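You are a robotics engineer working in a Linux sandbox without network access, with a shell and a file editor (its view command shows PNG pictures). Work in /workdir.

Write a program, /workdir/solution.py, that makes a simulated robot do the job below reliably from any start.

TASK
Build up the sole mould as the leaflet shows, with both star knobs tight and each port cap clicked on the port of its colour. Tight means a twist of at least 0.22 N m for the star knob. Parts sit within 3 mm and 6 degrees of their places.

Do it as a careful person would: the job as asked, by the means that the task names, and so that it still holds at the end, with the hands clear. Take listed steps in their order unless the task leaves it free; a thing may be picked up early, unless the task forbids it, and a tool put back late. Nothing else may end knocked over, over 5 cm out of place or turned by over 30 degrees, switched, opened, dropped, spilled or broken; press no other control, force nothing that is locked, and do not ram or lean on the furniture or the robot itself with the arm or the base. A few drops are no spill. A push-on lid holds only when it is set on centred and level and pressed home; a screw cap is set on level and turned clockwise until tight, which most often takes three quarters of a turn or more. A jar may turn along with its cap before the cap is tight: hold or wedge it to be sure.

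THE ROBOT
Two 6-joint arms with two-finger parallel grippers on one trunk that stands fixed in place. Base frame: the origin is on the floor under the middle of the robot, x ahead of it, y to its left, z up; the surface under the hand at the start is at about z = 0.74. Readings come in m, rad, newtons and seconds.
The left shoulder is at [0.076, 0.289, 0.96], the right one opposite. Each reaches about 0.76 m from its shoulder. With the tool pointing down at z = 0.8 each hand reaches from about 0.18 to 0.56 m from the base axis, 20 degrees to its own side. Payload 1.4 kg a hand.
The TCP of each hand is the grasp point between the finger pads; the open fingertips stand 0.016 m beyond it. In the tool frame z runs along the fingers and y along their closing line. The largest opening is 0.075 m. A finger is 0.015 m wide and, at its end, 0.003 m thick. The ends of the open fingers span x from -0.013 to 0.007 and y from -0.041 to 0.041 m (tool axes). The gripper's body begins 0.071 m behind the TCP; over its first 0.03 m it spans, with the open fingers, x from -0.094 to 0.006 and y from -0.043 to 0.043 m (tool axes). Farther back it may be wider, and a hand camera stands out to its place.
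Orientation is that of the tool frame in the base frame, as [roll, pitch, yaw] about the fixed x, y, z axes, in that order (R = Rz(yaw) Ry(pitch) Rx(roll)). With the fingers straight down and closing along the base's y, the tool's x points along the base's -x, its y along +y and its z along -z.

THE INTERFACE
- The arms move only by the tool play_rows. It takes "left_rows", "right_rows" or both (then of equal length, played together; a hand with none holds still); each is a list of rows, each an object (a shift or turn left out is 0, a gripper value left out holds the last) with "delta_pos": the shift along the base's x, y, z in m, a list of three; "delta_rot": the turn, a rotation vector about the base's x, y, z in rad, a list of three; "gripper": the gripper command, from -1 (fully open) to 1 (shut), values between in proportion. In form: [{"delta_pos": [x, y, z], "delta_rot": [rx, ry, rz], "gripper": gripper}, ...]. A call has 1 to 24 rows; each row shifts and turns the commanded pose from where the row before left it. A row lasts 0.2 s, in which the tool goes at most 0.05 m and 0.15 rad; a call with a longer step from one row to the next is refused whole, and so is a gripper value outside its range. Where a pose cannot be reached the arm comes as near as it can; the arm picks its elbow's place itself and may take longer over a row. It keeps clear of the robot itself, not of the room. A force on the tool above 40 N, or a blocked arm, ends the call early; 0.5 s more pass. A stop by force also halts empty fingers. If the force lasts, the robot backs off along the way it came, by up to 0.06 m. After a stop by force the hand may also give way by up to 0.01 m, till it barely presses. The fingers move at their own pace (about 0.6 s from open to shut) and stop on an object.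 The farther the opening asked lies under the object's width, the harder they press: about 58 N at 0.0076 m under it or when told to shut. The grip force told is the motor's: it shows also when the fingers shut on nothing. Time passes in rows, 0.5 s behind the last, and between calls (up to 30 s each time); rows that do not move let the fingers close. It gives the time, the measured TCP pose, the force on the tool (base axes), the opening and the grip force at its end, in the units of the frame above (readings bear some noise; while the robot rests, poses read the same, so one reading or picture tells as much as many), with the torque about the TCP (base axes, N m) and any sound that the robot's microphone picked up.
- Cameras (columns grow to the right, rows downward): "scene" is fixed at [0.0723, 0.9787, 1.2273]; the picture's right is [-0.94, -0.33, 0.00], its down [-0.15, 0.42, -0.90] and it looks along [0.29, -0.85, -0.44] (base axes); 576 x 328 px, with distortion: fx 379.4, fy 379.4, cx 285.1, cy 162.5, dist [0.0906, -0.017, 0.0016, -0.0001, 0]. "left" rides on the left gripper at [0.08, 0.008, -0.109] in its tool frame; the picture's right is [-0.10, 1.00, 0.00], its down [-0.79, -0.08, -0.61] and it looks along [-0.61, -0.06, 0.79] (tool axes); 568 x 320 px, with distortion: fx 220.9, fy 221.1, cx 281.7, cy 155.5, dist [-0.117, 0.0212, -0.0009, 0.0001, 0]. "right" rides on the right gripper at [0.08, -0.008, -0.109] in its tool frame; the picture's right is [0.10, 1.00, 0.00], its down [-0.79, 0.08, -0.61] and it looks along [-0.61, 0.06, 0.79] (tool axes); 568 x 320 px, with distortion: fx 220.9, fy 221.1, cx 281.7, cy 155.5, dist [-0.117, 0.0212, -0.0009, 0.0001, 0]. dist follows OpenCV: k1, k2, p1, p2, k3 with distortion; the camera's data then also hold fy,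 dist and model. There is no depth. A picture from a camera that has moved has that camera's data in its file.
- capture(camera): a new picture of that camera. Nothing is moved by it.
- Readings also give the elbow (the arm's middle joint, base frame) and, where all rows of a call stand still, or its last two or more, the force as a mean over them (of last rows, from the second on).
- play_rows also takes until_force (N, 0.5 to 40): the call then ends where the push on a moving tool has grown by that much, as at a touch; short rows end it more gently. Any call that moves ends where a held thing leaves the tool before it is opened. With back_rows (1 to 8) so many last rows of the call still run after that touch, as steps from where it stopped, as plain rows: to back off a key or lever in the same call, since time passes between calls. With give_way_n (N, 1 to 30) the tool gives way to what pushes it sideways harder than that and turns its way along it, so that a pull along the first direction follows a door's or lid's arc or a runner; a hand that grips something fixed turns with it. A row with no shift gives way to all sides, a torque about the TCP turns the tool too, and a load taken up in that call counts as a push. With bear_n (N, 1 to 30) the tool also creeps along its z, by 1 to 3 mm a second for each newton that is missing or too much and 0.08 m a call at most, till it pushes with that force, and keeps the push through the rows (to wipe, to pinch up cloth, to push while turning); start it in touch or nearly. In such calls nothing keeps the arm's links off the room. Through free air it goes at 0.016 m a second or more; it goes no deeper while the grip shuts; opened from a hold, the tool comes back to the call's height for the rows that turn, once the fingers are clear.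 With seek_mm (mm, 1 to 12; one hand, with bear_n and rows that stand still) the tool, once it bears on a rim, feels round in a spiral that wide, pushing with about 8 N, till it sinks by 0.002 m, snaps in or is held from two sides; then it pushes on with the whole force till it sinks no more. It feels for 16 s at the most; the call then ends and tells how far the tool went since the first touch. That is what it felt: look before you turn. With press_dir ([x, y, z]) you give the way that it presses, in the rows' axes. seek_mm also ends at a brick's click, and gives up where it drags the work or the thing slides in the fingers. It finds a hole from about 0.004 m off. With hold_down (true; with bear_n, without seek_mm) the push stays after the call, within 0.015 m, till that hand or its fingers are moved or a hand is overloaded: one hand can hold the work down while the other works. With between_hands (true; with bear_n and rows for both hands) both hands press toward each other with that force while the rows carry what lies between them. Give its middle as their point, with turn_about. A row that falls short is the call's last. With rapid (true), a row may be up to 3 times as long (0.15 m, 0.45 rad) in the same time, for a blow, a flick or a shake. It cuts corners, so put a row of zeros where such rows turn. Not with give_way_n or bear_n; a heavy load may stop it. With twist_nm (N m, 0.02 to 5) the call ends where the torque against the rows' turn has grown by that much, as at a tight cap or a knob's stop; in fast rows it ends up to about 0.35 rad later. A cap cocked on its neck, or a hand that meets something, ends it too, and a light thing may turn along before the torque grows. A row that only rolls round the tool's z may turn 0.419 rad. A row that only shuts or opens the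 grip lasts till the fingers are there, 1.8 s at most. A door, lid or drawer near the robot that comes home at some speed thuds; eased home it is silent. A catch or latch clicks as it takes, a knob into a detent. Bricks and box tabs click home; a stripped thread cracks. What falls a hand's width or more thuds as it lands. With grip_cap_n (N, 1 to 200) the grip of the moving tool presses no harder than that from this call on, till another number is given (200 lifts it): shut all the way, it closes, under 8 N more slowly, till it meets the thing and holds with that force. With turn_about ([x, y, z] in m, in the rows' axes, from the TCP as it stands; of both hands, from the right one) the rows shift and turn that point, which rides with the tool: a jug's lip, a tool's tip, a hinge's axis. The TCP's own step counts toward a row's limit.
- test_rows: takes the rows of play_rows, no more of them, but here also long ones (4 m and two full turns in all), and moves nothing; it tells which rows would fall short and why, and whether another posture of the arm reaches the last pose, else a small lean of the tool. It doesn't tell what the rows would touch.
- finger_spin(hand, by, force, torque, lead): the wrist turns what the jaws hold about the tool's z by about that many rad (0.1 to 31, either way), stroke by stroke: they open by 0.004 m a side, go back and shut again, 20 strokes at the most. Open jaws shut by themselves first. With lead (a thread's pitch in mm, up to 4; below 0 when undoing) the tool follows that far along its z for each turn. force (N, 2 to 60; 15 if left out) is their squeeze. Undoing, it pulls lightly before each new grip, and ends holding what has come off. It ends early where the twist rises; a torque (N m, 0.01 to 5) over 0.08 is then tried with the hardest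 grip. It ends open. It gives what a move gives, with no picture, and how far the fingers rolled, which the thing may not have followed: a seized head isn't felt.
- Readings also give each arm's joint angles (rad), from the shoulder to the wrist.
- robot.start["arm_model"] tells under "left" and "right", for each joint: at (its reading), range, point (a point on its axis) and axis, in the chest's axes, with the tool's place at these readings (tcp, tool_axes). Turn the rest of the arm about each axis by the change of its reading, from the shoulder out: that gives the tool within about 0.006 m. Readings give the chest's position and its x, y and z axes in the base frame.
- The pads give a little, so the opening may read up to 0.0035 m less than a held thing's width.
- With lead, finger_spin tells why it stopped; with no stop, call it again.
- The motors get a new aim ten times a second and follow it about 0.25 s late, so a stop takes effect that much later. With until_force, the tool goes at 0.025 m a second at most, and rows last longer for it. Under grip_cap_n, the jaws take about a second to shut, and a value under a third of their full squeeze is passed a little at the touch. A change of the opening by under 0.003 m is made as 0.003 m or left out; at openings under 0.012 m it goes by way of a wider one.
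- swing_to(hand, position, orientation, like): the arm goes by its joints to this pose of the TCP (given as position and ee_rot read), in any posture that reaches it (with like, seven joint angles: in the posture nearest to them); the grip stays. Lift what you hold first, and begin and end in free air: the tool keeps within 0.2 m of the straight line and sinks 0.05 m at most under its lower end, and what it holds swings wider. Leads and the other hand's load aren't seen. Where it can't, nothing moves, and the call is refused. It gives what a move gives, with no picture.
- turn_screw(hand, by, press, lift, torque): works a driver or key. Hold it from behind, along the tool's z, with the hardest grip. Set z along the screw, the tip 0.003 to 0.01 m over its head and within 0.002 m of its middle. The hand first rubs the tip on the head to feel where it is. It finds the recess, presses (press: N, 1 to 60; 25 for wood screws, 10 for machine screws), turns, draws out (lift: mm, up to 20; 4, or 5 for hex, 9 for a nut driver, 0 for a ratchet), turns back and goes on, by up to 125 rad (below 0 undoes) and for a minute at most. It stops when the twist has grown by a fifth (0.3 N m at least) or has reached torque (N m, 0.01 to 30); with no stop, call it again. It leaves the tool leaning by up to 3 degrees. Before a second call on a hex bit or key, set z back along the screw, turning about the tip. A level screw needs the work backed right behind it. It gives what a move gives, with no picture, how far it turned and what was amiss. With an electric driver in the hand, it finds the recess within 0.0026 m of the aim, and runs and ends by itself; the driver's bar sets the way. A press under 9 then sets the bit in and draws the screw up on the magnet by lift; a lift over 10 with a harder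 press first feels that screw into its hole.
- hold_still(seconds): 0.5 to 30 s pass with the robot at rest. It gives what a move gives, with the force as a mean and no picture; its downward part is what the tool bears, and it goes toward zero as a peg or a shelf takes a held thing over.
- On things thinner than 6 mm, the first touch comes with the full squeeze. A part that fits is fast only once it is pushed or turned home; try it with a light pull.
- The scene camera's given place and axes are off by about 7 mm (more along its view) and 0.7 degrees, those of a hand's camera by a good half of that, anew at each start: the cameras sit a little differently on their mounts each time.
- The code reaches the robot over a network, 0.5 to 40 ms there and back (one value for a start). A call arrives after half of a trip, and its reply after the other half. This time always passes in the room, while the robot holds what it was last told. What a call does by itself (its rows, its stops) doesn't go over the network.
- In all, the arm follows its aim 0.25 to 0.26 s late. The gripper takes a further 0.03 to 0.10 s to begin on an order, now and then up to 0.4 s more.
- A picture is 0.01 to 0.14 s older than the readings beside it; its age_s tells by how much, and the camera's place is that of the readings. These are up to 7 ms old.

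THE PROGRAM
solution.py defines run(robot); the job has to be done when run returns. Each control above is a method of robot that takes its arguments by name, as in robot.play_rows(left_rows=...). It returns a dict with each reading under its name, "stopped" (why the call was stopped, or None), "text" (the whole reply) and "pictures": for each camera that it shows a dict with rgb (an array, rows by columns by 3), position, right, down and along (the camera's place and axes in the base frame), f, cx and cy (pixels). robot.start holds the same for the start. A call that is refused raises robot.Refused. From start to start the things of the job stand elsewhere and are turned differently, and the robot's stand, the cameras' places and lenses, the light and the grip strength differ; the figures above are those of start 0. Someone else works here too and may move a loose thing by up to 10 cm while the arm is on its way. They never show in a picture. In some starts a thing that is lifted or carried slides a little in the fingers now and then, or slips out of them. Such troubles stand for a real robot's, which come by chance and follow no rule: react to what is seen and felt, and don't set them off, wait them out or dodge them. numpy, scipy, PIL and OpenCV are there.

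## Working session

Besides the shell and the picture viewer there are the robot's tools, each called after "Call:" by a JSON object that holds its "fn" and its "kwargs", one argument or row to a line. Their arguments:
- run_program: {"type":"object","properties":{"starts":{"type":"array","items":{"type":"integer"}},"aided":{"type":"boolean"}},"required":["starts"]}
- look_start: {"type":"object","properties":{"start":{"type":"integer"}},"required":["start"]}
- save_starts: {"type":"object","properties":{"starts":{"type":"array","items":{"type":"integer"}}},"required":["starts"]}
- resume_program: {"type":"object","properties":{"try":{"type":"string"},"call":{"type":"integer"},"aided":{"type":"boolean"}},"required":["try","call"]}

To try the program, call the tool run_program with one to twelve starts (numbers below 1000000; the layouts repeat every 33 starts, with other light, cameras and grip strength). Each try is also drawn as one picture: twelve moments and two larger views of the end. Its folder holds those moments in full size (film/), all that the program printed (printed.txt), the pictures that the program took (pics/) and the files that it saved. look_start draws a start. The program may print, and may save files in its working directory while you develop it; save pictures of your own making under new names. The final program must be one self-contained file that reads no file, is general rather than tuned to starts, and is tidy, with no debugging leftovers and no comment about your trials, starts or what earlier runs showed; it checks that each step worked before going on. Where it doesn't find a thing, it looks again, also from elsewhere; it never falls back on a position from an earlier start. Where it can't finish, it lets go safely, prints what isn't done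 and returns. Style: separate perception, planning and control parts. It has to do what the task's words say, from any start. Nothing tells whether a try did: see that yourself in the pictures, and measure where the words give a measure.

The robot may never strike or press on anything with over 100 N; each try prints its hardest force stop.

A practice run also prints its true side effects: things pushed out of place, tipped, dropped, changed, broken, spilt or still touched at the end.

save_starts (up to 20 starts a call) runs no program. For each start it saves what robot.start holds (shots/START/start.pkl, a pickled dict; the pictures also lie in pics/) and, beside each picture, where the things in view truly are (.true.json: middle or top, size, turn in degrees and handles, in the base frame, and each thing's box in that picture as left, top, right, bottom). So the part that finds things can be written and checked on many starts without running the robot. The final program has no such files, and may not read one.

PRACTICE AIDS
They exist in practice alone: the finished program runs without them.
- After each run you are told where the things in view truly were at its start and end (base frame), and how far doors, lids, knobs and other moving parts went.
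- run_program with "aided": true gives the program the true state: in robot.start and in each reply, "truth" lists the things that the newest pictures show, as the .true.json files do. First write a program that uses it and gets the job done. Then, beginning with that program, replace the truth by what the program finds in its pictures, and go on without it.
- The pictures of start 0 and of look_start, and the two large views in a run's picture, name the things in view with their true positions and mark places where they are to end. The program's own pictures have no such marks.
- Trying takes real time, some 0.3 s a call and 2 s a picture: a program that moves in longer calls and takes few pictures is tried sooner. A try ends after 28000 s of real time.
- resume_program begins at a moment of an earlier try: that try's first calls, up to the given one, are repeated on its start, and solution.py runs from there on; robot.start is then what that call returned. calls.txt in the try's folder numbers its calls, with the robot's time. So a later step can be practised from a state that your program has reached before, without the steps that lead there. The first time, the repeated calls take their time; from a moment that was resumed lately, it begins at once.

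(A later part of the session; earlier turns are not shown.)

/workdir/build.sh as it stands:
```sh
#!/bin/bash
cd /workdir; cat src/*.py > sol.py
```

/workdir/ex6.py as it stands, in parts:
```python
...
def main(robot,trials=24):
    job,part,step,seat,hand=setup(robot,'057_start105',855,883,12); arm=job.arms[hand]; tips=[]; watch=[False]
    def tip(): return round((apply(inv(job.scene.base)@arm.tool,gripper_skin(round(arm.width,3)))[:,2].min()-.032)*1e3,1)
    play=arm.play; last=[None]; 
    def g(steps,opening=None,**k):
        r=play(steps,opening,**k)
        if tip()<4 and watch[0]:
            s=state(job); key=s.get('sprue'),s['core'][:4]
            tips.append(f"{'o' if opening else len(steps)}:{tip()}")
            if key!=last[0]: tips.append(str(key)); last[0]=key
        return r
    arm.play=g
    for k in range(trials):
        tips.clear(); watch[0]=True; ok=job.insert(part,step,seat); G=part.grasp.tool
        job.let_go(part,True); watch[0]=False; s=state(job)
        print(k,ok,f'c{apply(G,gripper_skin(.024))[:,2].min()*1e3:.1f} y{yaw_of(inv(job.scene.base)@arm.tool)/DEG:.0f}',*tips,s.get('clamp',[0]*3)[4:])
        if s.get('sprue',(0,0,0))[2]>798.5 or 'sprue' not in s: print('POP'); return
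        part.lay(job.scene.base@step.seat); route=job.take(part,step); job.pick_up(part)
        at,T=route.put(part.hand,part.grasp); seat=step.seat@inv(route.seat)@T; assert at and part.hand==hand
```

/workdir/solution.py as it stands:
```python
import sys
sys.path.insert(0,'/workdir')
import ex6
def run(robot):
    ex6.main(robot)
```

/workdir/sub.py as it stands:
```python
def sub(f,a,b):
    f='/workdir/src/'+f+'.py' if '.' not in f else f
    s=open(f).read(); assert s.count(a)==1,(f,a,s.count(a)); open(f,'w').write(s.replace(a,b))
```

```bash
cd /workdir && sed -i 's/if tip()<4 and watch\[0\]:/if 1:/; s/tips.append(f"{.o. if opening else len(steps)}:{tip()}")/tips.append(f"{job.spy.n}:{tip()}")/; s/if key!=last\[0\]: tips.append(str(key)); last\[0\]=key/if key!=last[0]: print(tips[-3:],opening,len(steps),key); last[0]=key/; s/,\*tips,s.get/,s.get/' ex6.py && sed -i 's/^    arm.play=g$/    arm.play=g\n    for k in range(10): job.spy.hold_still(seconds=30); print(state(job).get("sprue"))/' ex6.py && cat ex6.py
```

```text
from ex5 import *
def main(robot,trials=24):
    job,part,step,seat,hand=setup(robot,'057_start105',855,883,12); arm=job.arms[hand]; tips=[]; watch=[False]
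    def tip(): return round((apply(inv(job.scene.base)@arm.tool,gripper_skin(round(arm.width,3)))[:,2].min()-.032)*1e3,1)
    play=arm.play; last=[None]; 
    def g(steps,opening=None,**k):
        r=play(steps,opening,**k)
        if 1:
            s=state(job); key=s.get('sprue'),s['core'][:4]
            tips.append(f"{job.spy.n}:{tip()}")
            if key!=last[0]: print(tips[-3:],opening,len(steps),key); last[0]=key
        return r
    arm.play=g
    for k in range(10): job.spy.hold_still(seconds=30); print(state(job).get("sprue"))
    for k in range(trials):
        tips.clear(); watch[0]=True; ok=job.insert(part,step,seat); G=part.grasp.tool
        job.let_go(part,True); watch[0]=False; s=state(job)
        print(k,ok,f'c{apply(G,gripper_skin(.024))[:,2].min()*1e3:.1f} y{yaw_of(inv(job.scene.base)@arm.tool)/DEG:.0f}',s.get('clamp',[0]*3)[4:])
        if s.get('sprue',(0,0,0))[2]>798.5 or 'sprue' not in s: print('POP'); return
        part.lay(job.scene.base@step.seat); route=job.take(part,step); job.pick_up(part)
        at,T=route.put(part.hand,part.grasp); seat=step.seat@inv(route.seat)@T; assert at and part.hand==hand
```

Call:
{"fn": "resume_program", "kwargs": {
  "try": "runs/057_start105",
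  "call": 883,
  "aided": true
}}

```text
start 105: the program ran to its end; ended at 1787 s after 783 calls; force stops 0; side effects: none; picture: runs/062_start105/film.png
truly, at the start (base frame, m): mould base middle [0.521, 0.215, 0.775], turned -152.0 degrees; outer side ring middle [0.387, 0.482, 0.76], turned -74.0 degrees; inner side ring middle [0.481, 0.507, 0.76], turned -87.0 degrees; core plate middle [0.588, 0.513, 0.774], turned -87.0 degrees; heel insert middle [0.352, 0.009, 0.754], turned 67.0 degrees; waist insert middle [0.382, -0.11, 0.754], turned -125.0 degrees; toe insert middle [0.373, -0.2, 0.754], turned 166.0 degrees; vent plug middle [0.471, 0.038, 0.747], turned -40.0 degrees; guide pin middle [0.615, 0.0, 0.777], turned -90.0 degrees; guide pin middle [0.615, -0.042, 0.777], turned -90.0 degrees; guide pin middle [0.615, -0.084, 0.777], turned -90.0 degrees; guide pin middle [0.615, -0.126, 0.777], turned -90.0 degrees; sprue bush middle [0.574, -0.193, 0.76], turned 91.0 degrees; clamp collar middle [0.485, -0.048, 0.752], turned -90.0 degrees; clamp collar middle [0.466, -0.171, 0.752], turned -87.0 degrees; star knob middle [0.528, 0.003, 0.76], turned -125.0 degrees
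truly, at the end (base frame, m): mould base middle [0.521, 0.215, 0.775], turned -152.0 degrees; outer side ring middle [0.508, 0.239, 0.774], turned -151.0 degrees; inner side ring middle [0.533, 0.19, 0.774], turned -151.0 degrees; core plate middle [0.52, 0.215, 0.8], turned -152.0 degrees; guide pin middle [0.571, 0.29, 0.775], turned -118.0 degrees; guide pin middle [0.611, 0.216, 0.775], turned -95.0 degrees; guide pin middle [0.43, 0.214, 0.775], turned -28.0 degrees; guide pin middle [0.47, 0.14, 0.775], turned -50.0 degrees; sprue bush middle [0.479, 0.164, 0.806], turned -113.0 degrees; clamp collar middle [0.62, 0.268, 0.798], turned 95.0 degrees; clamp collar middle [0.465, -0.171, 0.752], turned -87.0 degrees; star knob middle [0.527, 0.003, 0.76], turned -125.0 degrees; star knob middle [0.424, -0.029, 0.76], turned 21.0 degrees; red port cap middle [0.754, -0.137, 0.749], turned 21.0 degrees; blue port cap middle [0.519, -0.151, 0.757], turned 173.0 degrees; mould leaflet middle [0.815, 0.166, 0.873], turned -93.0 degrees
(477, 192, 797, 169.0, 0, 0.786, 0.808)
(477, 192, 797, 169.0, 0, 0.786, 0.808)
(477, 192, 797, 169.0, 0, 0.786, 0.808)
(477, 192, 797, 169.0, 0, 0.786, 0.808)
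(477, 192, 797, 169.0, 0, 0.786, 0.808)
(477, 192, 797, 169.0, 0, 0.786, 0.808)
(477, 192, 797, 169.0, 0, 0.786, 0.808)
(477, 192, 797, 169.0, 0, 0.786, 0.808)
(477, 192, 797, 169.0, 0, 0.786, 0.808)
(477, 192, 797, 169.0, 0, 0.786, 0.808)
['905:36.0'] None 1 ((477, 192, 797, 169.0, 0, 0.786, 0.808), (521, 215, 800, -152.0))
0 True c0.9 y-30 (0, 0.794, 0.802)
1 True c2.7 y90 (0, 0.794, 0.802)
2 True c2.5 y90 (0, 0.794, 0.802)
3 True c2.4 y90 (1, 0.794, 0.803)
4 True c2.0 y91 (0, 0.794, 0.802)
['1317:1.1', '1320:1.8', '1322:1.4'] 0.028 1 ((477, 192, 797, 169.0, 0, 0.786, 0.808), (520, 215, 800, -152.0))
5 True c1.9 y-150 (0, 0.794, 0.802)
6 True c2.4 y91 (0, 0.794, 0.802)
7 True c1.5 y91 (1, 0.794, 0.803)
8 True c2.9 y90 (0, 0.794, 0.802)
9 True c3.8 y91 (0, 0.794, 0.802)
['1654:1.4', '1657:1.7', '1659:1.0'] 0.028 1 ((476, 191, 797, 169.0, 0, 0.786, 0.808), (520, 215, 800, -152.0))
['1657:1.7', '1659:1.0', '1661:3.9'] None 6 ((479, 164, 806, -113.0, 90, 0.79, 0.822), (520, 215, 800, -152.0))
10 True c4.3 y90 (0, 0.794, 0.802)
POP
```

```bash
cd /workdir && python - <<'E'
from sub import sub
sub('h_job',"REVIEWS = {'pin': 'vent', 'knob': 'sprue', 'blue cap': 'sprue'}","REVIEWS = {'pin': 'vent', 'collar': 'sprue', 'knob': 'sprue', 'blue cap': 'sprue'}")
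E
./build.sh && python release.py && wc final.py && sed -n 1,60p final.py && cat t6.txt | tail -6
```

```text
unused def run
2715 lines; >120: 1 >130: 0 max 121
  2714  17488 140966 final.py
"""Builds up the sole mould with two arms and their hand cameras.

The file has five parts: geometry, models (robot and mould), perception, planning and control,
followed by the job itself. Lengths are metres unless multiplied by MM; poses are 4x4 matrices.
"""
import contextlib
import copy
import functools
import itertools
from collections import defaultdict, namedtuple

import cv2
import numpy as np
from scipy.interpolate import CubicSpline
from scipy.spatial import ConvexHull
from scipy.spatial.transform import Rotation

MM = 1e-3
DEG = np.pi / 180
HANDS = ('left', 'right')
TABLE = 0.74


class Trouble(Exception):
    """A step did not work out."""


# ======================================================================================
# Geometry
# ======================================================================================

def pose(rotation=np.eye(3), position=(0, 0, 0)):
    T = np.eye(4)
    T[:3, :3], T[:3, 3] = rotation, position
    return T


def shift(x=0., y=0., z=0.):
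    return pose(position=(x, y, z))


def turn(axis, angle):
    """Rotation about the x (0), y (1) or z (2) axis."""
    T, i, j = np.eye(4), (axis + 1) % 3, (axis + 2) % 3
    T[i, i] = T[j, j] = np.cos(angle)
    T[j, i], T[i, j] = np.sin(angle), -np.sin(angle)
    return T


def flat(x, y, z, yaw):
    return shift(x, y, z) @ turn(2, yaw)


def yaw_of(T):
    return np.arctan2(T[1, 0], T[0, 0])


def lean_of(T):
    """Angle between a frame's z axis and the vertical."""
    return np.arccos(np.clip(T[2, 2], -1, 1))
054_start126 ['| r 4.3 d13 t0 -> [350.   0.] t0 | l 0.7 d13 t0 -> SEAT t0', '| r 1.3 d13 t-7 -> SEAT t-7']
054_start127 ['| l 1.6 d13 t-7 -> SEAT t-7', '| r 4.3 d13 t0 -> [350.   0.] t0 | l 0.7 d13 t0 -> SEAT t0']
054_start128 ['| r 0.7 d13 t-0 -> SEAT t0', '| l 3.2 d13 t26 -> SEAT t-15']
054_start129 ['| l 7.9 d13 t-23 -> SEAT t-22', '| l 2.9 d13 t-8 -> SEAT t-7']
054_start130 ['| r 20.9 d13 t51 -> [368.   0.] t30 | l 6.5 d13 t-15 -> SEAT t-15', '| l 0.7 d13 t-0 -> SEAT t0']
054_start131 ['| l 0.7 d13 t-0 -> SEAT t0', '| r 0.8 d13 t-0 -> SEAT t0']
```

```bash
cd /workdir && sed -n 1,330p src/e_scene.py
```

```text
# Ranges of log(red / green), log(blue / green) and log(green), all relative to the table's colour.
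# A fourth range, where there is one, tells yellow from brown.
PAINTS = {
    'metal': [(-.04, .08), (-.04, .08), (-1., .8)],
    'steel': [(-.04, .2), (-.27, .08), (-1.1, .5)],
    'brass': [(.04, .4), (-1.6, -.3), (-1.7, .5), (-3, -.2)],
    'slate': [(-.11, -.01), (.05, .17), (-1.3, -.4)],
    'black': [(-.06, .09), (-.06, .09), (-3, -.7)],
    'red': [(.65, 2.5), (-.5, .4), (-3, 0)],
    'blue': [(-2, -.35), (.33, 1.5), (-2, .2)],
    'wood': [(.12, .45), (-.42, -.12), (-1.5, .2)],
    'table': [(-.04, .04), (-.04, .04), (-.3, .3)],
    'paper': [(.02, .09), (-.12, -.025), (-.5, .4)],
}


def likeness(colours, paint):
    """How well colours, taken relative to the table's, match a paint: from 0 to 1."""
    red, green, blue = np.moveaxis(np.log(colours + .02), -1, 0)
    values = red - green, blue - green, green, 3 * red + 2 * blue - 5 * green
    return np.exp(-.5 * sum(((value - np.clip(value, low, high)) / min((high - low) / 4, .1)) ** 2
                            for value, (low, high) in zip(values, PAINTS[paint])))


def slots(colours):
    """How much a top view shows thin dark lines on a lighter ground: from 0 to 1."""
    grey = colours[..., 1]
    ground = cv2.morphologyEx(grey, cv2.MORPH_CLOSE, np.ones((3, 3)))
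    return np.clip(6 * (1 - grey / (ground + .02)) - .4, 0, 1)


def end_evidence(view, kind, T, blockers):
    """How clearly a picture shows the spotted and the plain end of a round part where pose T has them: 1 at best."""
    spotted, plain, radius = kind.ends
    evidence = 0
    for z, other, sign in ((spotted, plain, 1), (plain, spotted, -1)):
        points = apply(T, np.c_[np.vstack([circle(0, 0, 1.2, 4), circle(0, 0, radius, 12)]), np.full(16, z)] * MM)
        away = view.camera[:3, 3] - points[0]
        sharpness = np.sign(z - other) * (T[:3, 2] @ away) / norm(away) ** 2 * radius * MM * view.focal[0]
        if sharpness > 2 and view.shows(points, blockers).mean() > .85:
            colours = np.log(view.sample(view.rgb, view.project(points)[None])[0] + 12.)
            unlike = norm(colours[:4].mean(0) - np.median(colours[4:], 0))
            evidence += sign * np.clip(unlike / .3 - 1, -1, 1) * min(1, (sharpness - 2) / 2.5)
    return evidence


def rod_evidence(view, T, blockers):
    """How clearly a picture shows a smooth stripe where pose T has a lying pin, and none beyond its ends: 1 at best."""
    axis = apply(T, np.outer(np.arange(-18, 77, 1.25), (0, 0, MM)))
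    across = unit(np.cross(T[:3, 2], view.camera[:3, 3] - axis))[:, None] * np.arange(-6.25, 6.3, 1.25)[:, None] * MM
    grey = np.log(view.sample(view.rgb, view.project(axis[:, None] + across)).mean(2) + 12)
    lengthwise, crosswise = ((slope ** 2).mean(1).reshape(-1, 4).mean(1) for slope in np.gradient(grey))
    stripe = np.clip((crosswise - 3 * lengthwise) / (crosswise + lengthwise + .002), 0, 1)
    shown = view.shows(axis[2::4], blockers)
    inner = stripe[4:-4][shown[4:-4]]
    if len(inner) > 5:
        yield max(0, inner.mean() - max((stripe * shown)[:3].mean(), (stripe * shown)[-3:].mean()))


def barrel_is_broken(view, T):
    """Whether a picture shows a sharp step along a held pin in pose T; a true barrel is smooth."""
    eye = apply(inv(T), view.camera[:3, 3])
    margin = 6 + 5 * min(3, abs(eye[2] - 29 * MM) / norm(eye[:2]))
    axis = apply(T, np.outer(np.arange(margin, 58 - margin, .5), (0, 0, MM)))
    across = unit(np.cross(T[:3, 2], view.camera[:3, 3] - axis))[:, None] * np.linspace(-1.5, 1.5, 5)[:, None] * MM
    colours = np.log(view.sample(view.rgb, view.project(axis[:, None] + across)).mean(1) + 12)
    shown = view.shows(axis, view.blockers) & (norm(axis - view.tool[:3, 3]) > 18 * MM)
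    return (norm(colours[4:] - colours[:-4]) * shown[4:] * shown[:-4]).max() > .4


def grid_points(x0, x1, y0, y1, step, z=0.):
    xs, ys = np.arange(x0, x1 + step / 2, step), np.arange(y0, y1 + step / 2, step)
    return np.dstack(np.meshgrid(xs, ys, z)).reshape(-1, 3)


def outline_template(kind, yaw):
    """Points and weights that match the edge field and the paint of a part lying flat in a top view."""
    T = kind.resting(0, 0, 0, yaw, 0)
    points, tangents = kind.shape.outline(apply(inv(T), (0, 0, 1)))
    edges = np.c_[-doubled((tangents @ T[:3, :3].T)[:, :2]), np.zeros(len(points))] / len(points)
    return apply(T, np.vstack([points, kind.body])), np.vstack([edges, [(0, 0, .2 / len(kind.body))] * len(kind.body)])


def doubt_about(T, point, mm, degrees):
    """A doubt given in the base's axes about a point of a body, as the covariance of the body's twist."""
    A = adjoint(inv(T) @ shift(*apply(T, point)))
    return A @ spread(np.array(mm), np.array(degrees)) @ A.T


class Relief:
    """The height of some bodies above each place of the table."""
    CORNER, STEP, CELLS = np.array([-.2, -.8]), 2 * MM, (900, 600)

    def __init__(self, bodies):
        self.height = np.full(self.CELLS, TABLE, np.float32)
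        for shape, T in bodies:
            for corners in shape.corners:
                points = apply(T, corners)
                cells = np.clip((points[:, :2] - self.CORNER) / self.STEP, 0, np.array(self.CELLS[::-1]) - 1)
                low, high = cells.min(0).astype(int), cells.max(0).astype(int) + 2
                patch = self.height[low[1]:high[1], low[0]:high[0]]
                layer = np.zeros_like(patch)
                outline = cv2.convexHull(np.int32((cells - low) * 16))
                cv2.fillConvexPoly(layer, outline, float(points[:, 2].max()), shift=4)
                np.maximum(patch, layer, out=patch)

    def widened(self, margin):
        n = 2 * round(abs(margin) / self.STEP) + 1
        wider = copy.copy(self)
        disc = cv2.getStructuringElement(cv2.MORPH_ELLIPSE, (n, n))
        wider.height = (cv2.dilate if margin > 0 else cv2.erode)(self.height, disc)
        return wider

    def at(self, points):
        x, y = (np.clip((points[..., k] - self.CORNER[k]) / self.STEP + .5, 0, self.CELLS[1 - k] - 1).astype(np.int32)
                for k in (0, 1))
        return self.height[y, x]

    def clearance(self, poses, points):
        """For each pose, the least height of some points of that frame above the relief."""
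        points = np.float32(np.c_[points, np.ones(len(points))])
        least = [np.zeros(0)]
        for k in range(0, len(poses), 400):
            placed = (np.float32(poses[k:k + 400, :3]) @ points.T).transpose(0, 2, 1)
            least.append((placed[..., 2] - self.at(placed)).min(1))
        return np.concatenate(least)

    def bears(self, kind, T, margin):
        """Whether a part in that pose lies on the relief, neither in it nor above it, give or take a margin."""
        corners = apply(T, kind.corners)
        heights = self.at(corners + np.c_[circle(0, 0, margin, 8), np.zeros(8)][:, None])
        gap = corners[:, 2] - heights
        return gap.min() < kind.props[0] + 3 * MM and gap.max(0).min() > (-9 if kind.radius > .02 else -3) * MM

    def levels(self, points):
        """The heights under some points, the most frequent first, without the rare ones."""
        heights, counts = np.unique(self.at(points), return_counts=True)
        return [float(heights[k]) for k in np.argsort(-counts)[:3] if counts[k] > .04 * len(points)]


class Part:
    """One part of the mould. Its pose is None while it is not known; once seated it follows the base."""

    def __init__(self, kind):
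        self.name, self.kind = kind, KINDS[kind]
        self.pose = self.spot = self.seat = self.hand = self.grasp = None
        self.down = None        # the way of its weight in the tool frame when it was last seen held

    @property
    def loose(self):
        return self.pose is not None and self.seat is None and not self.hand

    @property
    def missing(self):
        return self.pose is None and self.seat is None and not self.hand

    def lay(self, T):
        self.pose, self.spot = T, apply(T, self.kind.middle)


class Probe:
    """Scores many places of a part at once against one picture, by its edges and its paint."""

    def __init__(self, view, kind, point, surroundings):
        self.view, self.kind, self.blockers = view, kind, view.blockers + surroundings
        reach = np.array(list(itertools.product((-1, 1), repeat=3))) * (kind.radius + .015)
        image, self.corner = view.crop(view.project(point + reach), 2)
        self.paint = np.float32(likeness(image / view.white, kind.paint))

    def scores(self, T, shifts):
        edges = Edges(self.view, self.kind.shape, T, self.blockers)
        body = apply(T, self.kind.body[::1 + len(self.kind.body) // 14])
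        body = body[self.view.shows(body, self.blockers)]
        if not len(body):
            return np.zeros(len(shifts))
        paint = View.sample(self.paint, self.view.project(body + shifts[:, None]) - self.corner).mean(1)
        return (edges.agreement(np.c_[shifts @ T[:3, :3], 0 * shifts], 1.2) - .2 * len(edges.points)) * paint


SLIDE = np.r_[np.full(3, 6 * MM), np.array([2, 8, 2]) * DEG]       # how far a part may slide in the fingers
Find = namedtuple('Find', 'score pose share paint contrast ends')


class Scene:
    """What is known of the table, and how that is read from the hand cameras' pictures."""
    REGION = (.14, .78, -.46, .8)

    def __init__(self, calibration, kinds):
        self.calibration, self.parts = calibration, [Part(kind) for kind in kinds]
        self.leaflet, self.table, self.whites = None, None, {}
        self.hints = {}     # by kind of part: places and yaws at which a closer look may find a missing one
        self.mishaps = []   # tool poses at which the present step has gone wrong
        self.voids = []     # places at which the fingers have closed on nothing
        self.snags = []     # places at which something has been felt that was not known to be there

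    @property
    def base(self):
        return self.calibration.mark('base')

    def pose_of(self, part):
        return part.pose if part.seat is None else self.base @ part.seat

    def fixtures(self, but=None):
        marks = [(LANDMARKS[name], self.calibration.mark(name)) for name in self.calibration.marks]
        return marks + [(p.kind.shape, self.pose_of(p)) for p in self.parts if p.seat is not None and p is not but]

    def bodies(self, but=None):
        return self.fixtures(but) + [(p.kind.shape, p.pose) for p in self.parts if p.loose and p is not but]

    def relief(self, but=None):
        others = [(PLATFORM, np.eye(4))] + [(LEAFLET, self.leaflet)] * (self.leaflet is not None)
        return Relief(self.bodies(but) + others + [(UNKNOWN, shift(*point[:2], TABLE)) for point in self.snags])

    def surroundings(self, point, radius, but=None):
        """The solids near a point that may hide something there."""
        pieces = []
        for shape, T in self.bodies(but):
            pieces += [planes @ inv(T) + (0, 0, 0, .3 * MM) for planes in shape.solids.pieces
                       if (planes @ np.r_[apply(inv(T), point), 1]).max() < radius + .05]
        return Solids(pieces)

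    def locate(self, views):
        for view in views:
            self.calibration.locate(view)
            view.white = self.whites.get(view.hand)

    # ---- the landmarks, and the calibration that they give -----------------------------

    def calibrate(self, views):
        """Finds the landmarks, and from them where the cameras truly were. Tells whether the mould base is in sight."""
        self.calibration.sightings.clear()
        self.locate(views)
        for hand in HANDS:
            self.sight_fingers([v for v in views if v.hand == hand])
        self.calibration.solve(2, robust=False)
        self.locate(views)
        if not self.find_base(views):
            return False
        self.whites = {hand: self.table_colour([v for v in views if v.hand == hand]) for hand in HANDS}
        self.locate(views)
        self.find_boards(views)
        for _ in range(3):
            del self.calibration.sightings[len(HANDS):]
            for view, name in itertools.product(views, LANDMARKS):
                fit = fit_pose([view], LANDMARKS[name], self.calibration.mark(name), spread(2, .5),
                               reaches=(5, 3, 2, 1.5))
                if fit.hits > max(20, .4 * fit.edges):
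                    self.calibration.add(view, name, fit)
            self.calibration.solve(3)
            self.locate(views)
        self.calibration.carry_on(0)
        self.find_leaflet(views)
        self.find_table(views)
        return True

    def sight_fingers(self, views):
        """The fingers stay put in a hand's pictures, while all else changes."""
        view = copy.copy(views[0])
        view.rgb = np.sort([v.rgb for v in views], 0)[int(.8 * len(views))]
        shape, doubt = gripper_shape(view.width), self.calibration.doubt_of(view, 'fingers')
        T = search_pose([view], shape, view.tool, doubt, own_gripper=False)
        self.calibration.add(view, 'fingers', fit_pose([view], shape, T, doubt, own_gripper=False))

    @staticmethod
    def table_colour(views):
        colours = []
        for view in views:
            colour, quality = view.look_at(grid_points(.25, .65, -.35, .6, .01, TABLE)[None])
            colour = colour[quality > 0]
            if len(colour):
                colours.append(np.median(colour[colour[:, 1] >= np.percentile(colour[:, 1], 70)], 0))
        return np.median(colours, 0)

    @staticmethod
    def base_fits(view):
        """Good fits of the base that start from a red and a blue spot at the ports' distance."""
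        red, green, blue = np.moveaxis(view.rgb.astype(float), 2, 0)
        spots = []
        for mask in ((red > 1.9 * green) & (red > 1.6 * blue) & (red > 60),
                     (blue > 2 * red) & (blue > 1.4 * green) & (blue > 60)):
            _, _, stats, middles = cv2.connectedComponentsWithStats(mask.astype(np.uint8))
            spots.append([m for m, area in zip(middles[1:], stats[1:, 4]) if 15 <= area <= 1500])
        for pair in itertools.product(*spots):
            a, b = view.on_plane(pair, TABLE + BASE_HEIGHT * MM)
            if abs(norm(b - a) / norm(np.subtract(*PORTS.values()) * MM) - 1) < .15:
                T = flat(*(a + b) / 2, np.arctan2(*(b - a)[1::-1])) @ shift(y=-PORTS['red'][1] * MM)
                T = search_pose([view], LANDMARKS['base'], T, spread(np.array([4, 4, 12]), np.array([3, 3, 1.5])))
                fit = fit_pose([view], LANDMARKS['base'], T, spread(20, 5), reaches=(6, 4, 3, 2, 1.5))
                if fit.hits > max(80, .75 * fit.edges):
                    yield fit

    def find_base(self, views):
        calibration, shape = self.calibration, LANDMARKS['base']
        fits = {view: fit for view in views for fit in self.base_fits(view)}
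        if not fits:
            return False
        best = max(fits.values(), key=lambda fit: fit.hits).pose
        calibration.marks['base'] = flat(*best[:2, 3], TABLE + BASE_HEIGHT * MM, yaw_of(best))
        for view, fit in fits.items():
            calibration.add(view, 'base', fit)
        calibration.solve(3, robust=False)
        calibration.solve(2)
        shown = {view: len(Edges(view, shape, self.base, view.blockers).points) for view in views if view not in fits}
        for view in sorted((v for v in shown if shown[v] >= 40), key=shown.get, reverse=True):
            calibration.locate(view)
            doubt = calibration.doubt_of(view, 'base')
            T = search_pose([view], shape, self.base, doubt) if np.trace(doubt[:3, :3]) > (2 * MM) ** 2 else self.base
            fit = fit_pose([view], shape, T, 4 * doubt + spread(1, .3), reaches=(5, 3, 2, 1.5))
            if fit.hits > max(30, .6 * fit.edges):
                calibration.add(view, 'base', fit)
                calibration.solve(1)
        calibration.solve(3)
        return True

    def find_boards(self, views):
        top = TopView(views, self.REGION, TABLE + BOARD_HEIGHT * MM, 4 * MM)
        channels = top.mean(lambda c: (likeness(c, 'wood')[..., None] > .7) * (c[..., :1] > (0, .75)), 2)
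        for name, has_rack in (('parts board', True), ('plates board', False)):
            x, y, _ = LANDMARKS[name].corners[0].max(0)
            points = grid_points(-x - .026, x + .026, -y - .026, y + .026, top.step)
            inside = (abs(points[:, :2]) < (x, y)).all(1)
            weights = np.c_[np.where(inside, 1, -2),
                            4 * has_rack * inside * (abs(points[:, 0] - RACK_SPRUE[0] * MM) < .015)]
            score, yaw = top.match(channels, lambda a: (apply(turn(2, a), points), weights),
                                   np.arange(-90, 270 if has_rack else 90, 2) * DEG)
            T = top.peaks(score, yaw, 1, .1)[0][1]
            doubt = doubt_about(T, (0, 0, 0), (8, 8, .01), (.01, .01, 2))
            T = search_pose(views, LANDMARKS[name], T, doubt, blurs=(3, 2))
```

```bash
cd /workdir && sed -n 331,645p src/e_scene.py
```

```text
            T = fit_pose(views, LANDMARKS[name], T, doubt, reaches=(5, 4, 3, 2)).pose
            self.calibration.marks[name] = flat(*T[:2, 3], top.corner[2], yaw_of(T))
            channels[(abs(apply(inv(T), top.points)[..., :2]) < (x + .02, y + .02)).all(-1)] = 0

    def find_leaflet(self, views):
        top = TopView(views, (.4, .85, *self.REGION[2:]), TABLE, 4 * MM)
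        points = grid_points(-.03, .03, -.24, .24, top.step)
        weights = np.where((points[:, :1] > 0) & (abs(points[:, 1:2]) < .21), 1., -1.)
        score, yaw = top.match(top.mean(lambda c: likeness(c, 'paper')), lambda a: (apply(turn(2, a), points), weights),
                               np.arange(-40, 41) * DEG)
        score, T = top.peaks(score, yaw, 1, .1)[0]
        self.leaflet = T if score > .15 * (weights > 0).sum() else None

    def follow(self, view, held=Solids([])):
        """Keeps the calibration up to date with a new picture. Gives the base's pose as that picture shows it."""
        self.locate([view])
        calibration, seen = self.calibration, None
        calibration.carry_on(.004)
        hiding = sum((p.kind.shape.solids.placed(self.pose_of(p), 1.5 * MM) for p in self.parts
                      if not p.hand and self.pose_of(p) is not None), held)
        for name, shape in LANDMARKS.items():
            T, doubt = calibration.mark(name), calibration.doubt_of(view, name)
            fit = fit_pose([view], shape, T, 4 * doubt, hiding, (5, 3, 2, 1.5))
            if fit.hits > max(20, .45 * fit.edges):
                calibration.add(view, name, fit)
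                seen = inv(view.camera) @ fit.pose if name == 'base' else seen
        calibration.solve()
        self.locate([view])
        return None if seen is None else view.camera @ seen

    # ---- the loose parts -----------------------------------------------------------------

    def best_views(self, views, kind, point, surroundings, count=5):
        """A few near views that show a place, from as different sides as there are."""
        probes = point + np.vstack([np.eye(3), -np.eye(3)[:2]]) * .7 * kind.radius * (1, 1, .3)
        worth = {v: v.shows(probes, v.blockers + surroundings).mean() ** 2 / norm(v.camera[:3, 3] - point) ** 2
                 for v in views}
        chosen = []
        while len(chosen) < count and worth and max(worth.values()) > 0:
            chosen.append(max(worth, key=worth.get))
            del worth[chosen[-1]]
            side = unit(chosen[-1].camera[:3, 3] - point)
            for view in worth:
                worth[view] *= min(1, .5 + norm(unit(view.camera[:3, 3] - point) - side))
        return chosen

    @staticmethod
    def judge(views, kind, fit, surroundings):
        """Rates a fit by its edges, by the colour within them and by how that colour ends at them."""
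        points, inner, steps = apply(fit.pose, kind.body), [[0]], [[0]]
        for view in views:
            def like(pixels):
                return likeness(view.colours(pixels), kind.paint)

            edges = Edges(view, kind.shape, fit.pose, view.blockers + surroundings)
            inner.append(like(view.project(points[view.shows(points, view.blockers + surroundings)])))
            steps.append(abs(like(edges.pixels + 2 * edges.normals) - like(edges.pixels - 2 * edges.normals)))
        paint, contrast = np.concatenate(inner).mean(), np.concatenate(steps).mean()
        ends = sum(end_evidence(view, kind, fit.pose, view.blockers + surroundings) for view in views if kind.ends)
        hits = fit.hits
        if kind.paint == 'steel' and abs(fit.pose[2, 2]) < .5:
            rods = [rod for view in views for rod in rod_evidence(view, fit.pose, view.blockers + surroundings)]
            hits = .35 * hits + .75 * fit.edges * np.mean(rods or [0])
        share = hits / max(fit.edges, 6 + 8 * len(views))
        return Find((hits - .4 * fit.edges + 10 * ends) * paint, fit.pose, share, paint, contrast, ends)

    def settle_fit(self, views, kind, T, surroundings, ground):
        """Fits a part that rests near pose T. On uneven ground it may lean."""
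        corners = apply(T, kind.corners)
        gap = corners[:, 2].min() - ground.at(corners[0])
        level = np.ptp(ground.widened(4 * MM).at(corners)) < MM and abs(gap) < 2 * MM
        finds = [fit_pose(views, kind.shape, T, doubt_about(T, kind.middle, (3, 3, .4), (.4, .4, 8)), surroundings)]
        if not level:
            lean = min(12., .012 / kind.radius / DEG / 2)
            doubt = doubt_about(T, kind.middle, (2.5, 2.5, 3), (lean, lean, min(5., lean)))
            T = search_pose(views, kind.shape, T, doubt, surroundings, (2.5, 1.5, 1))
            finds.append(fit_pose(views, kind.shape, T, doubt, surroundings, (3, 2, 1.5)))
        flat_find, *leaning = (self.judge(views, kind, fit, surroundings) for fit in finds)
        return leaning[0] if leaning and leaning[0].score > 1.1 * flat_find.score + 2 else flat_find

    def examine(self, views, part, spot, yaw, ground):
        """The best account of a part lying within a centimetre or so of a spot."""
        kind = part.kind
        levels = ground.levels(spot * (1, 1, 0) + grid_points(-1, 1, -1, 1, .25) * min(kind.radius, .04))
        point = np.r_[spot[:2], levels[0] + kind.middle[2]]
        surroundings = self.surroundings(point, kind.radius, part)
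        views = self.best_views(views, kind, point, surroundings)
        probes = [Probe(view, kind, point, surroundings) for view in views[:3]]
        shifts, step, guesses = grid_points(-12, 12, -12, 12, 1.5) * MM, min(18 * DEG, 4 * MM / kind.radius), []
        shifts, askew = shifts[norm(shifts) < 13.5 * MM], np.add.outer((0, np.pi), (-step, 0, step)).ravel()
        for level, prop, pitch in itertools.product(levels if views else [], kind.props, kind.rests):
            for a in kind.yaws(pitch, step) if yaw is None else yaw + askew:
                T = kind.resting(*spot[:2], level + prop, a, pitch)
                score = sum(probe.scores(T, shifts) for probe in probes)
                T = shift(*shifts[score.argmax()]) @ T
                if ground.bears(kind, T, 6 * MM):
                    guesses.append((score.max(), pitch, T))
        guesses.sort(key=lambda guess: -guess[0])
        pitches = [pitch for _, pitch, _ in guesses[:2]]
        guesses = guesses[:2] + [g for g in guesses[2:] if kind.symmetry == 1 or g[1] not in pitches][:1]
        finds = [self.settle_fit(views, kind, T, surroundings, ground)
                 for score, _, T in guesses if score > .6 * guesses[0][0] > 0]
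        if kind.ends:
            over = shift(*kind.middle) @ turn(1, np.pi) @ shift(*-kind.middle)
            finds += [self.settle_fit(views, kind, find.pose @ over, surroundings, ground) for find in finds[:1]]
        return max(finds, key=lambda find: find.score, default=None)

    @staticmethod
    def spots(top, kind, free):
        """Places, with yaws where they tell, at which a top view looks like a part of this kind."""
        like = top.mean(lambda colours: likeness(colours, kind.paint))[..., 0]
        if kind.slotted or kind.paint not in ('metal', 'steel'):
            marks = top.mean(slots)[..., 0] * like * free if kind.slotted else like * free
            size = .3 * kind.radius / top.step
            response = cv2.GaussianBlur(marks, (0, 0), size) - cv2.GaussianBlur(marks, (0, 0), 4 * size)
            peaks = top.peaks(response * free, 0 * response, 4 if kind.slotted else 6, .02)
            yield from ((T[:3, 3], None) for score, T in peaks if score > max(.07, .25 * peaks[0][0]))
        if kind.paint in ('metal', 'steel', 'slate'):
            if kind.paint == 'steel':
                channels = top.mean(lambda colours: np.log(colours[..., 1] + .05))
                stripe = grid_points(-.024, .024, -.004, .004, top.step)
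                weights = np.cos(stripe[:, 1:2] / .004 * np.pi)
                weights -= weights.mean()
                template, pitch = lambda yaw: (apply(turn(2, yaw), stripe), 6 * weights / len(stripe)), np.pi / 2
            else:
                channels = np.dstack([top.field * top.free[..., None], like])
                template, pitch = functools.partial(outline_template, kind), 0
            score, yaw = top.match(channels, template, kind.yaws(pitch, 2 * top.step / kind.radius))
            yield from ((T[:3, 3], yaw_of(T) if kind.symmetry else None)
                        for score, T in top.peaks(score * free, yaw, 5 if kind.paint == 'steel' else 3, .02)
                        if score > .35)

    def top_views(self, views, region, ground):
        """A fine top view for the small parts and a coarse one for the large, without what is known there."""
        broad = ground.widened(-18 * MM).widened(18 * MM)
        tops = [TopView(views, region, TABLE + z * MM, step * MM, broad) for z, step in ((17, 2), (29, 3.5))]
        for top in tops:
            top.free = top.seen & self.on_table(top.points, 0)
            on_base = apply(inv(self.base), top.points)[..., :2] / MM
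            top.mould = (abs(on_base) < (141, 81)).all(-1)
            for port in PORTS.values():
                top.free &= norm(on_base - port) > 16
            steps = cv2.morphologyEx(ground.at(top.points), cv2.MORPH_GRADIENT, np.ones((7, 7))) > MM
            top.field = top.mean(lambda colours: edge_field(170 * colours, 1.2), 2)
            top.field *= (np.where(steps, .4, 1) * self.on_table(top.points, .012))[..., None]
        return tops

    def on_table(self, points, margin):
        inside = (points[..., :2] @ self.table[:, :2].T + self.table[:, 2]).max(-1) < -margin
        if self.leaflet is not None:
            x, y, _ = np.moveaxis(apply(inv(self.leaflet), points), -1, 0)
            inside &= (x < -margin) | (abs(y) > .225 + margin)
        return inside

    def is_precarious(self, part):
        """Whether a round part lies on its side at the brink of a board, and near the table's edge."""
        if not part.loose or part.kind.symmetry or abs(part.pose[2, 2]) > .5 or self.on_table(part.spot, .1):
            return False
        ground = Relief(self.fixtures())
        return ground.widened(-8 * MM).at(part.spot) < ground.at(part.spot) - 4 * MM

    def find_table(self, views):
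        top = TopView(views, self.REGION, TABLE, 5 * MM)
        bare = top.mean(lambda colours: likeness(colours, 'table'))[..., 0] > .5
        bare = cv2.morphologyEx(np.uint8(bare), cv2.MORPH_OPEN, np.ones((5, 5))) > 0
        marks = [apply(T, shape.corners[0]) for shape, T in self.fixtures()]
        self.table = hull(np.vstack([top.points[bare]] + marks)[:, :2])

    def rack_places(self, name):
        places = {'pin': [(*p, 0) for p in RACK_PINS], 'sprue': [(*RACK_SPRUE, RACK_HEIGHT - 8)]}.get(name, [])
        return [self.calibration.mark('parts board') @ shift(*np.array(p) * MM) for p in places]

    def confirm(self, views, part, T, doubt):
        """Fits a part where it is expected."""
        point = apply(T, part.kind.middle)
        surroundings = self.surroundings(point, part.kind.radius, part)
        views = self.best_views(views, part.kind, point, surroundings)
        return self.judge(views, part.kind, fit_pose(views, part.kind.shape, T, doubt, surroundings), surroundings)

    @staticmethod
    def slides(part, view):
        """The twists about the point of contact by which a held part may be seen to have slid.

        It slides along its weight, or any way if it is heavy.
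        """
        kind, grasp = part.kind, part.grasp
        ray = unit(grasp.touch - (inv(view.tool) @ view.camera)[:3, 3])
        moves = [unit(way * (1, 0, 1)) * length * MM for way in (-view.tool[2, :3], part.down)
                 for length in np.arange(-5, 25.1, 1.25)]
        moves = [move for move in moves if norm(np.cross(move, ray)) > max(1.5 * MM, .3 * norm(move))]
        if kind.mass or kind.symmetry > 1:
            moves += list(np.roll(grid_points(-7.5, 10, -10, 10, 1.25), -1, 1) * MM)
        pads = np.roll(grid_points(0, 15, -5, 5, 5), -1, 1) * MM
        moves = [move for move in moves if kind.shape.solids.distance(apply(grasp.tool, pads - move)).min() < MM]
        turns = list(itertools.product((0,), (-2, 0, 2), (-2, 0, 2) if kind.symmetry == 1 else (0,)))
        return np.array([np.r_[move, np.array(angles) * DEG] for move in moves + [np.zeros(3)] for angles in turns])

    def in_hand(self, views, part, doubt):
        """Fits a part between the fingers, in the tool frame: once as it was held and once as it may have slid.

        The doubt is about the point of contact. The second find is None unless it is clearly the better one.
        """
        kind, contact, slides = part.kind, part.grasp.held @ part.grasp.contact, self.slides(part, views[0])
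        A, back, views = adjoint(part.grasp.contact), inv(part.grasp.contact), [view.from_tool() for view in views]

        def broken(T):
            return part.name == 'pin' and all(barrel_is_broken(view, T) for view in views)

        steady = self.judge(views, kind, fit_pose(views, kind.shape, part.grasp.held, A @ doubt @ A.T), Solids([]))
        guesses, refuted = [], broken(steady.pose)
        for pitch, spin in itertools.product(np.arange(-18, 19, 6) * DEG if kind.symmetry == 1 else (0,),
                                             kind.yaws(0, 9 * DEG) if kind.symmetry > 1 else (0,)):
            T = contact @ turn(1, pitch) @ back @ turn(2, spin)
            edges = [Edges(view, kind.shape, T, view.blockers) for view in views]
            twists = slides @ adjoint(inv(T) @ contact).T
            score = sum(e.agreement(twists, 1.5) for e in edges) / np.sqrt(sum(len(e.points) for e in edges) + 20)
            score -= (((slides + (0, 0, 0, 0, pitch, 0)) / SLIDE) ** 2).sum(1) / 10 * (not refuted)
            guesses += [(score[k], T @ from_twist(twists[k])) for k in np.argsort(-score)[:40]]
        T = next((T for _, T in sorted(guesses, key=lambda guess: -guess[0]) if not broken(T)), None)
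        if T is None:
            return steady, None
        A = adjoint(inv(T) @ contact)
        fit = fit_pose(views, kind.shape, T, A @ spread(np.array([.8, .4, .8]), 1.5) @ A.T, reaches=(3, 2, 1.5))
        slid = self.judge(views, kind, fit, Solids([]))
        better = slid.share > max(steady.share + (.08 if kind.mass else .2), .55) and slid.paint > .8 * steady.paint
        return steady, slid if better or refuted and slid.share > .4 else None

    def on_seat(self, views, part, seat, entry):
        """Fits a part on its seat, or up to the height of its entry, or cocked there. Gives the find and its height."""
        kind, seat = part.kind, self.base @ seat
        surroundings = self.surroundings(seat[:3, 3], kind.radius, part)

        def fitted(T, mm, degrees, reaches):
            fit = fit_pose(views, kind.shape, T, spread(np.array(mm), degrees), surroundings, reaches)
            return self.judge(views, kind, fit, surroundings)

        guesses = [shift(z=z) @ seat for z in np.arange(0, entry + 4 * MM, 2.5 * MM)]
        for z in np.arange(4 * MM, entry + 4 * MM, 10 * MM) if kind.symmetry == 1 else ():
            doubt = doubt_about(seat, kind.middle, (.7, .7, 3), np.array([1, 1, .1]) * .3 / kind.radius)
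            guesses.append(search_pose(views, kind.shape, shift(z=z) @ seat, doubt, surroundings, (3, 2, 1.5)))
        finds = [fitted(T, (.4, .4, 1), .5, (2, 1.5)) for T in guesses]
        find = max(finds, key=lambda find: find.share - .1 * (find is not finds[0]))
        if not kind.symmetry and find.share < .6 and max(find.paint for find in finds) > .4:
            guesses = [seat @ shift(z=entry - 3 * MM) @ turn(2, yaw) @ turn(1, sway / kind.radius)
                       for yaw in np.arange(0, 360, 45) * DEG for sway in (2.3 * MM, 4.6 * MM)]
            cocked = [fitted(T, (1.5, 1.5, 2), 8, (4, 3, 2, 1.5)) for T in guesses]
            find = max(cocked + [find], key=lambda other: other.share + .2 * (other is find))
        return find, (apply(find.pose, kind.middle) - apply(seat, kind.middle))[2]

    def gone(self, views):
        """The loose parts whose places these pictures show bare."""
        for part in self.parts:
            if part.loose:
                points, likes = apply(part.pose, part.kind.body), []
                for view in views:
                    if norm(view.camera[:3, 3] - points[0]) < .3 and view.shows(points, view.blockers).all():
                        if view.shows(points, self.surroundings(points.mean(0), .05, part)).mean() > .7:
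                            likes.append(likeness(view.colours(view.project(points)), part.kind.paint).mean())
                if likes and max(likes) < .1:
                    yield part

    def taken(self, kind, T, but=None):
        """Whether something else is known to be there, or nothing at all."""
        points = apply(T, kind.body)
        if sum(norm(void - apply(T, kind.middle)) < kind.radius for void in self.voids) > 1:
            return True
        others = [(p.kind, self.pose_of(p)) for p in self.parts
                  if p is not but and not p.hand and self.pose_of(p) is not None]
        return any((other.shape.solids.placed(U).distance(points) < 0).mean() > .25
                   or (kind.shape.solids.placed(T).distance(apply(U, other.body)) < 0).mean() > .25
                   for other, U in others)

    def search(self, views, region=REGION, wanted=None):
        """Looks in some pictures for all parts whose place is not known, for the large ones first."""
        ground = Relief(self.fixtures())
        tops = self.top_views(views, region, ground)
        for name, kind in sorted(KINDS.items(), key=lambda item: -np.ptp(item[1].corners[:, :2])):
            missing = sorted((p for p in self.parts if p.name == name and p.missing), key=lambda p: p is wanted)
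            if not missing:
                continue
            part, top, tried = missing[-1], tops[int(kind.radius > .05)], []
            self.cover(tops)
            self.assign(missing, [self.confirm(views, part, T, doubt_about(T, (0, 0, 0), (1.5, 1.5, .4), (1.5, 1.5, 1)))
                                  for T in self.rack_places(name)])
            for area in (~top.mould, top.mould):
                for spot, yaw in self.spots(top, kind, top.free & area) if missing or part is wanted else []:
                    good = [f for _, f in tried if f and kind.accepts(f, .1) and not self.taken(kind, f.pose)]
                    if yaw is not None and len(good) >= len(missing):
                        break
                    if not any(norm((apply(f.pose, kind.middle) - spot)[:2]) < .012 for f in good):
                        tried.append((spot, self.examine(views, part, spot, yaw, ground)))
                self.assign(missing, [find for _, find in tried])
            tried.sort(key=lambda t: -t[1].share * t[1].paint if t[1] else -.15)
            self.hints[name] = [(apply(f.pose, kind.middle), yaw_of(f.pose)) if f and f.paint > .3 else (spot, None)
                                for spot, f in tried
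                                if (missing or f and kind.accepts(f, -.1)) and not (f and self.taken(kind, f.pose))][:5]

    def cover(self, tops):
        """Takes the places of the known parts out of the search."""
        for part, top in itertools.product(self.parts, tops):
            if part.loose:
                middle = apply(part.pose, part.kind.middle)
                near = top.free & (norm(top.points - middle) < part.kind.radius + .02)
                points = top.points[near] * (1, 1, 0) + middle * (0, 0, 1)
                top.free[near] = part.kind.shape.solids.placed(part.pose).distance(points) > 2 * MM

    def assign(self, missing, finds):
        """Gives the best finds to the missing parts of a kind, and takes those off the list."""
        for find in sorted(filter(None, finds),
                           key=lambda find: -find.share * min(find.paint, .7) * (1 + find.contrast)):
            if missing and missing[0].kind.accepts(find) and not self.taken(missing[0].kind, find.pose):
                missing.pop().lay(find.pose)
```

```bash
cd /workdir && python - <<'E'
from sub import sub
sub('f_planning',"# How far, in degrees, the fingers may well slant at a seat; a cap takes a hard push, a collar has the plate close below.",
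"# The degrees by which the fingers may well slant at a seat: a cap takes a hard push, and a collar is very low.")
E
./build.sh && python release.py && cp final.py solution.py && cp -r src src_old11 && grep -n "note\|keep(\|show(\|pickle\|open(" solution.py | grep -v "arm.open\|def open\|self.open\|\].open" ; python -c "
import solution; print('ok')"; grep -n "print(" solution.py
```

```text
unused def run
2715 lines; >120: 0 >130: 0 max 120
2106:        """Takes note of a part of that mass between the fingers, or of none."""
2391:        """Takes note that a held part is higher than it looks: it is nearer to the camera, along the same ray."""
2438:        """Puts a part on a free spot, or else on whatever lies below. If it has slipped out, takes note of where."""
ok
2620:                print(f'Trying anew: {fault}.')
2713:            print(f'Stopped: {fault}.')
2714:    print('Not done: ' + ', '.join(step.kind for step in job.to_do) if job.to_do else 'The mould is built up.')
```

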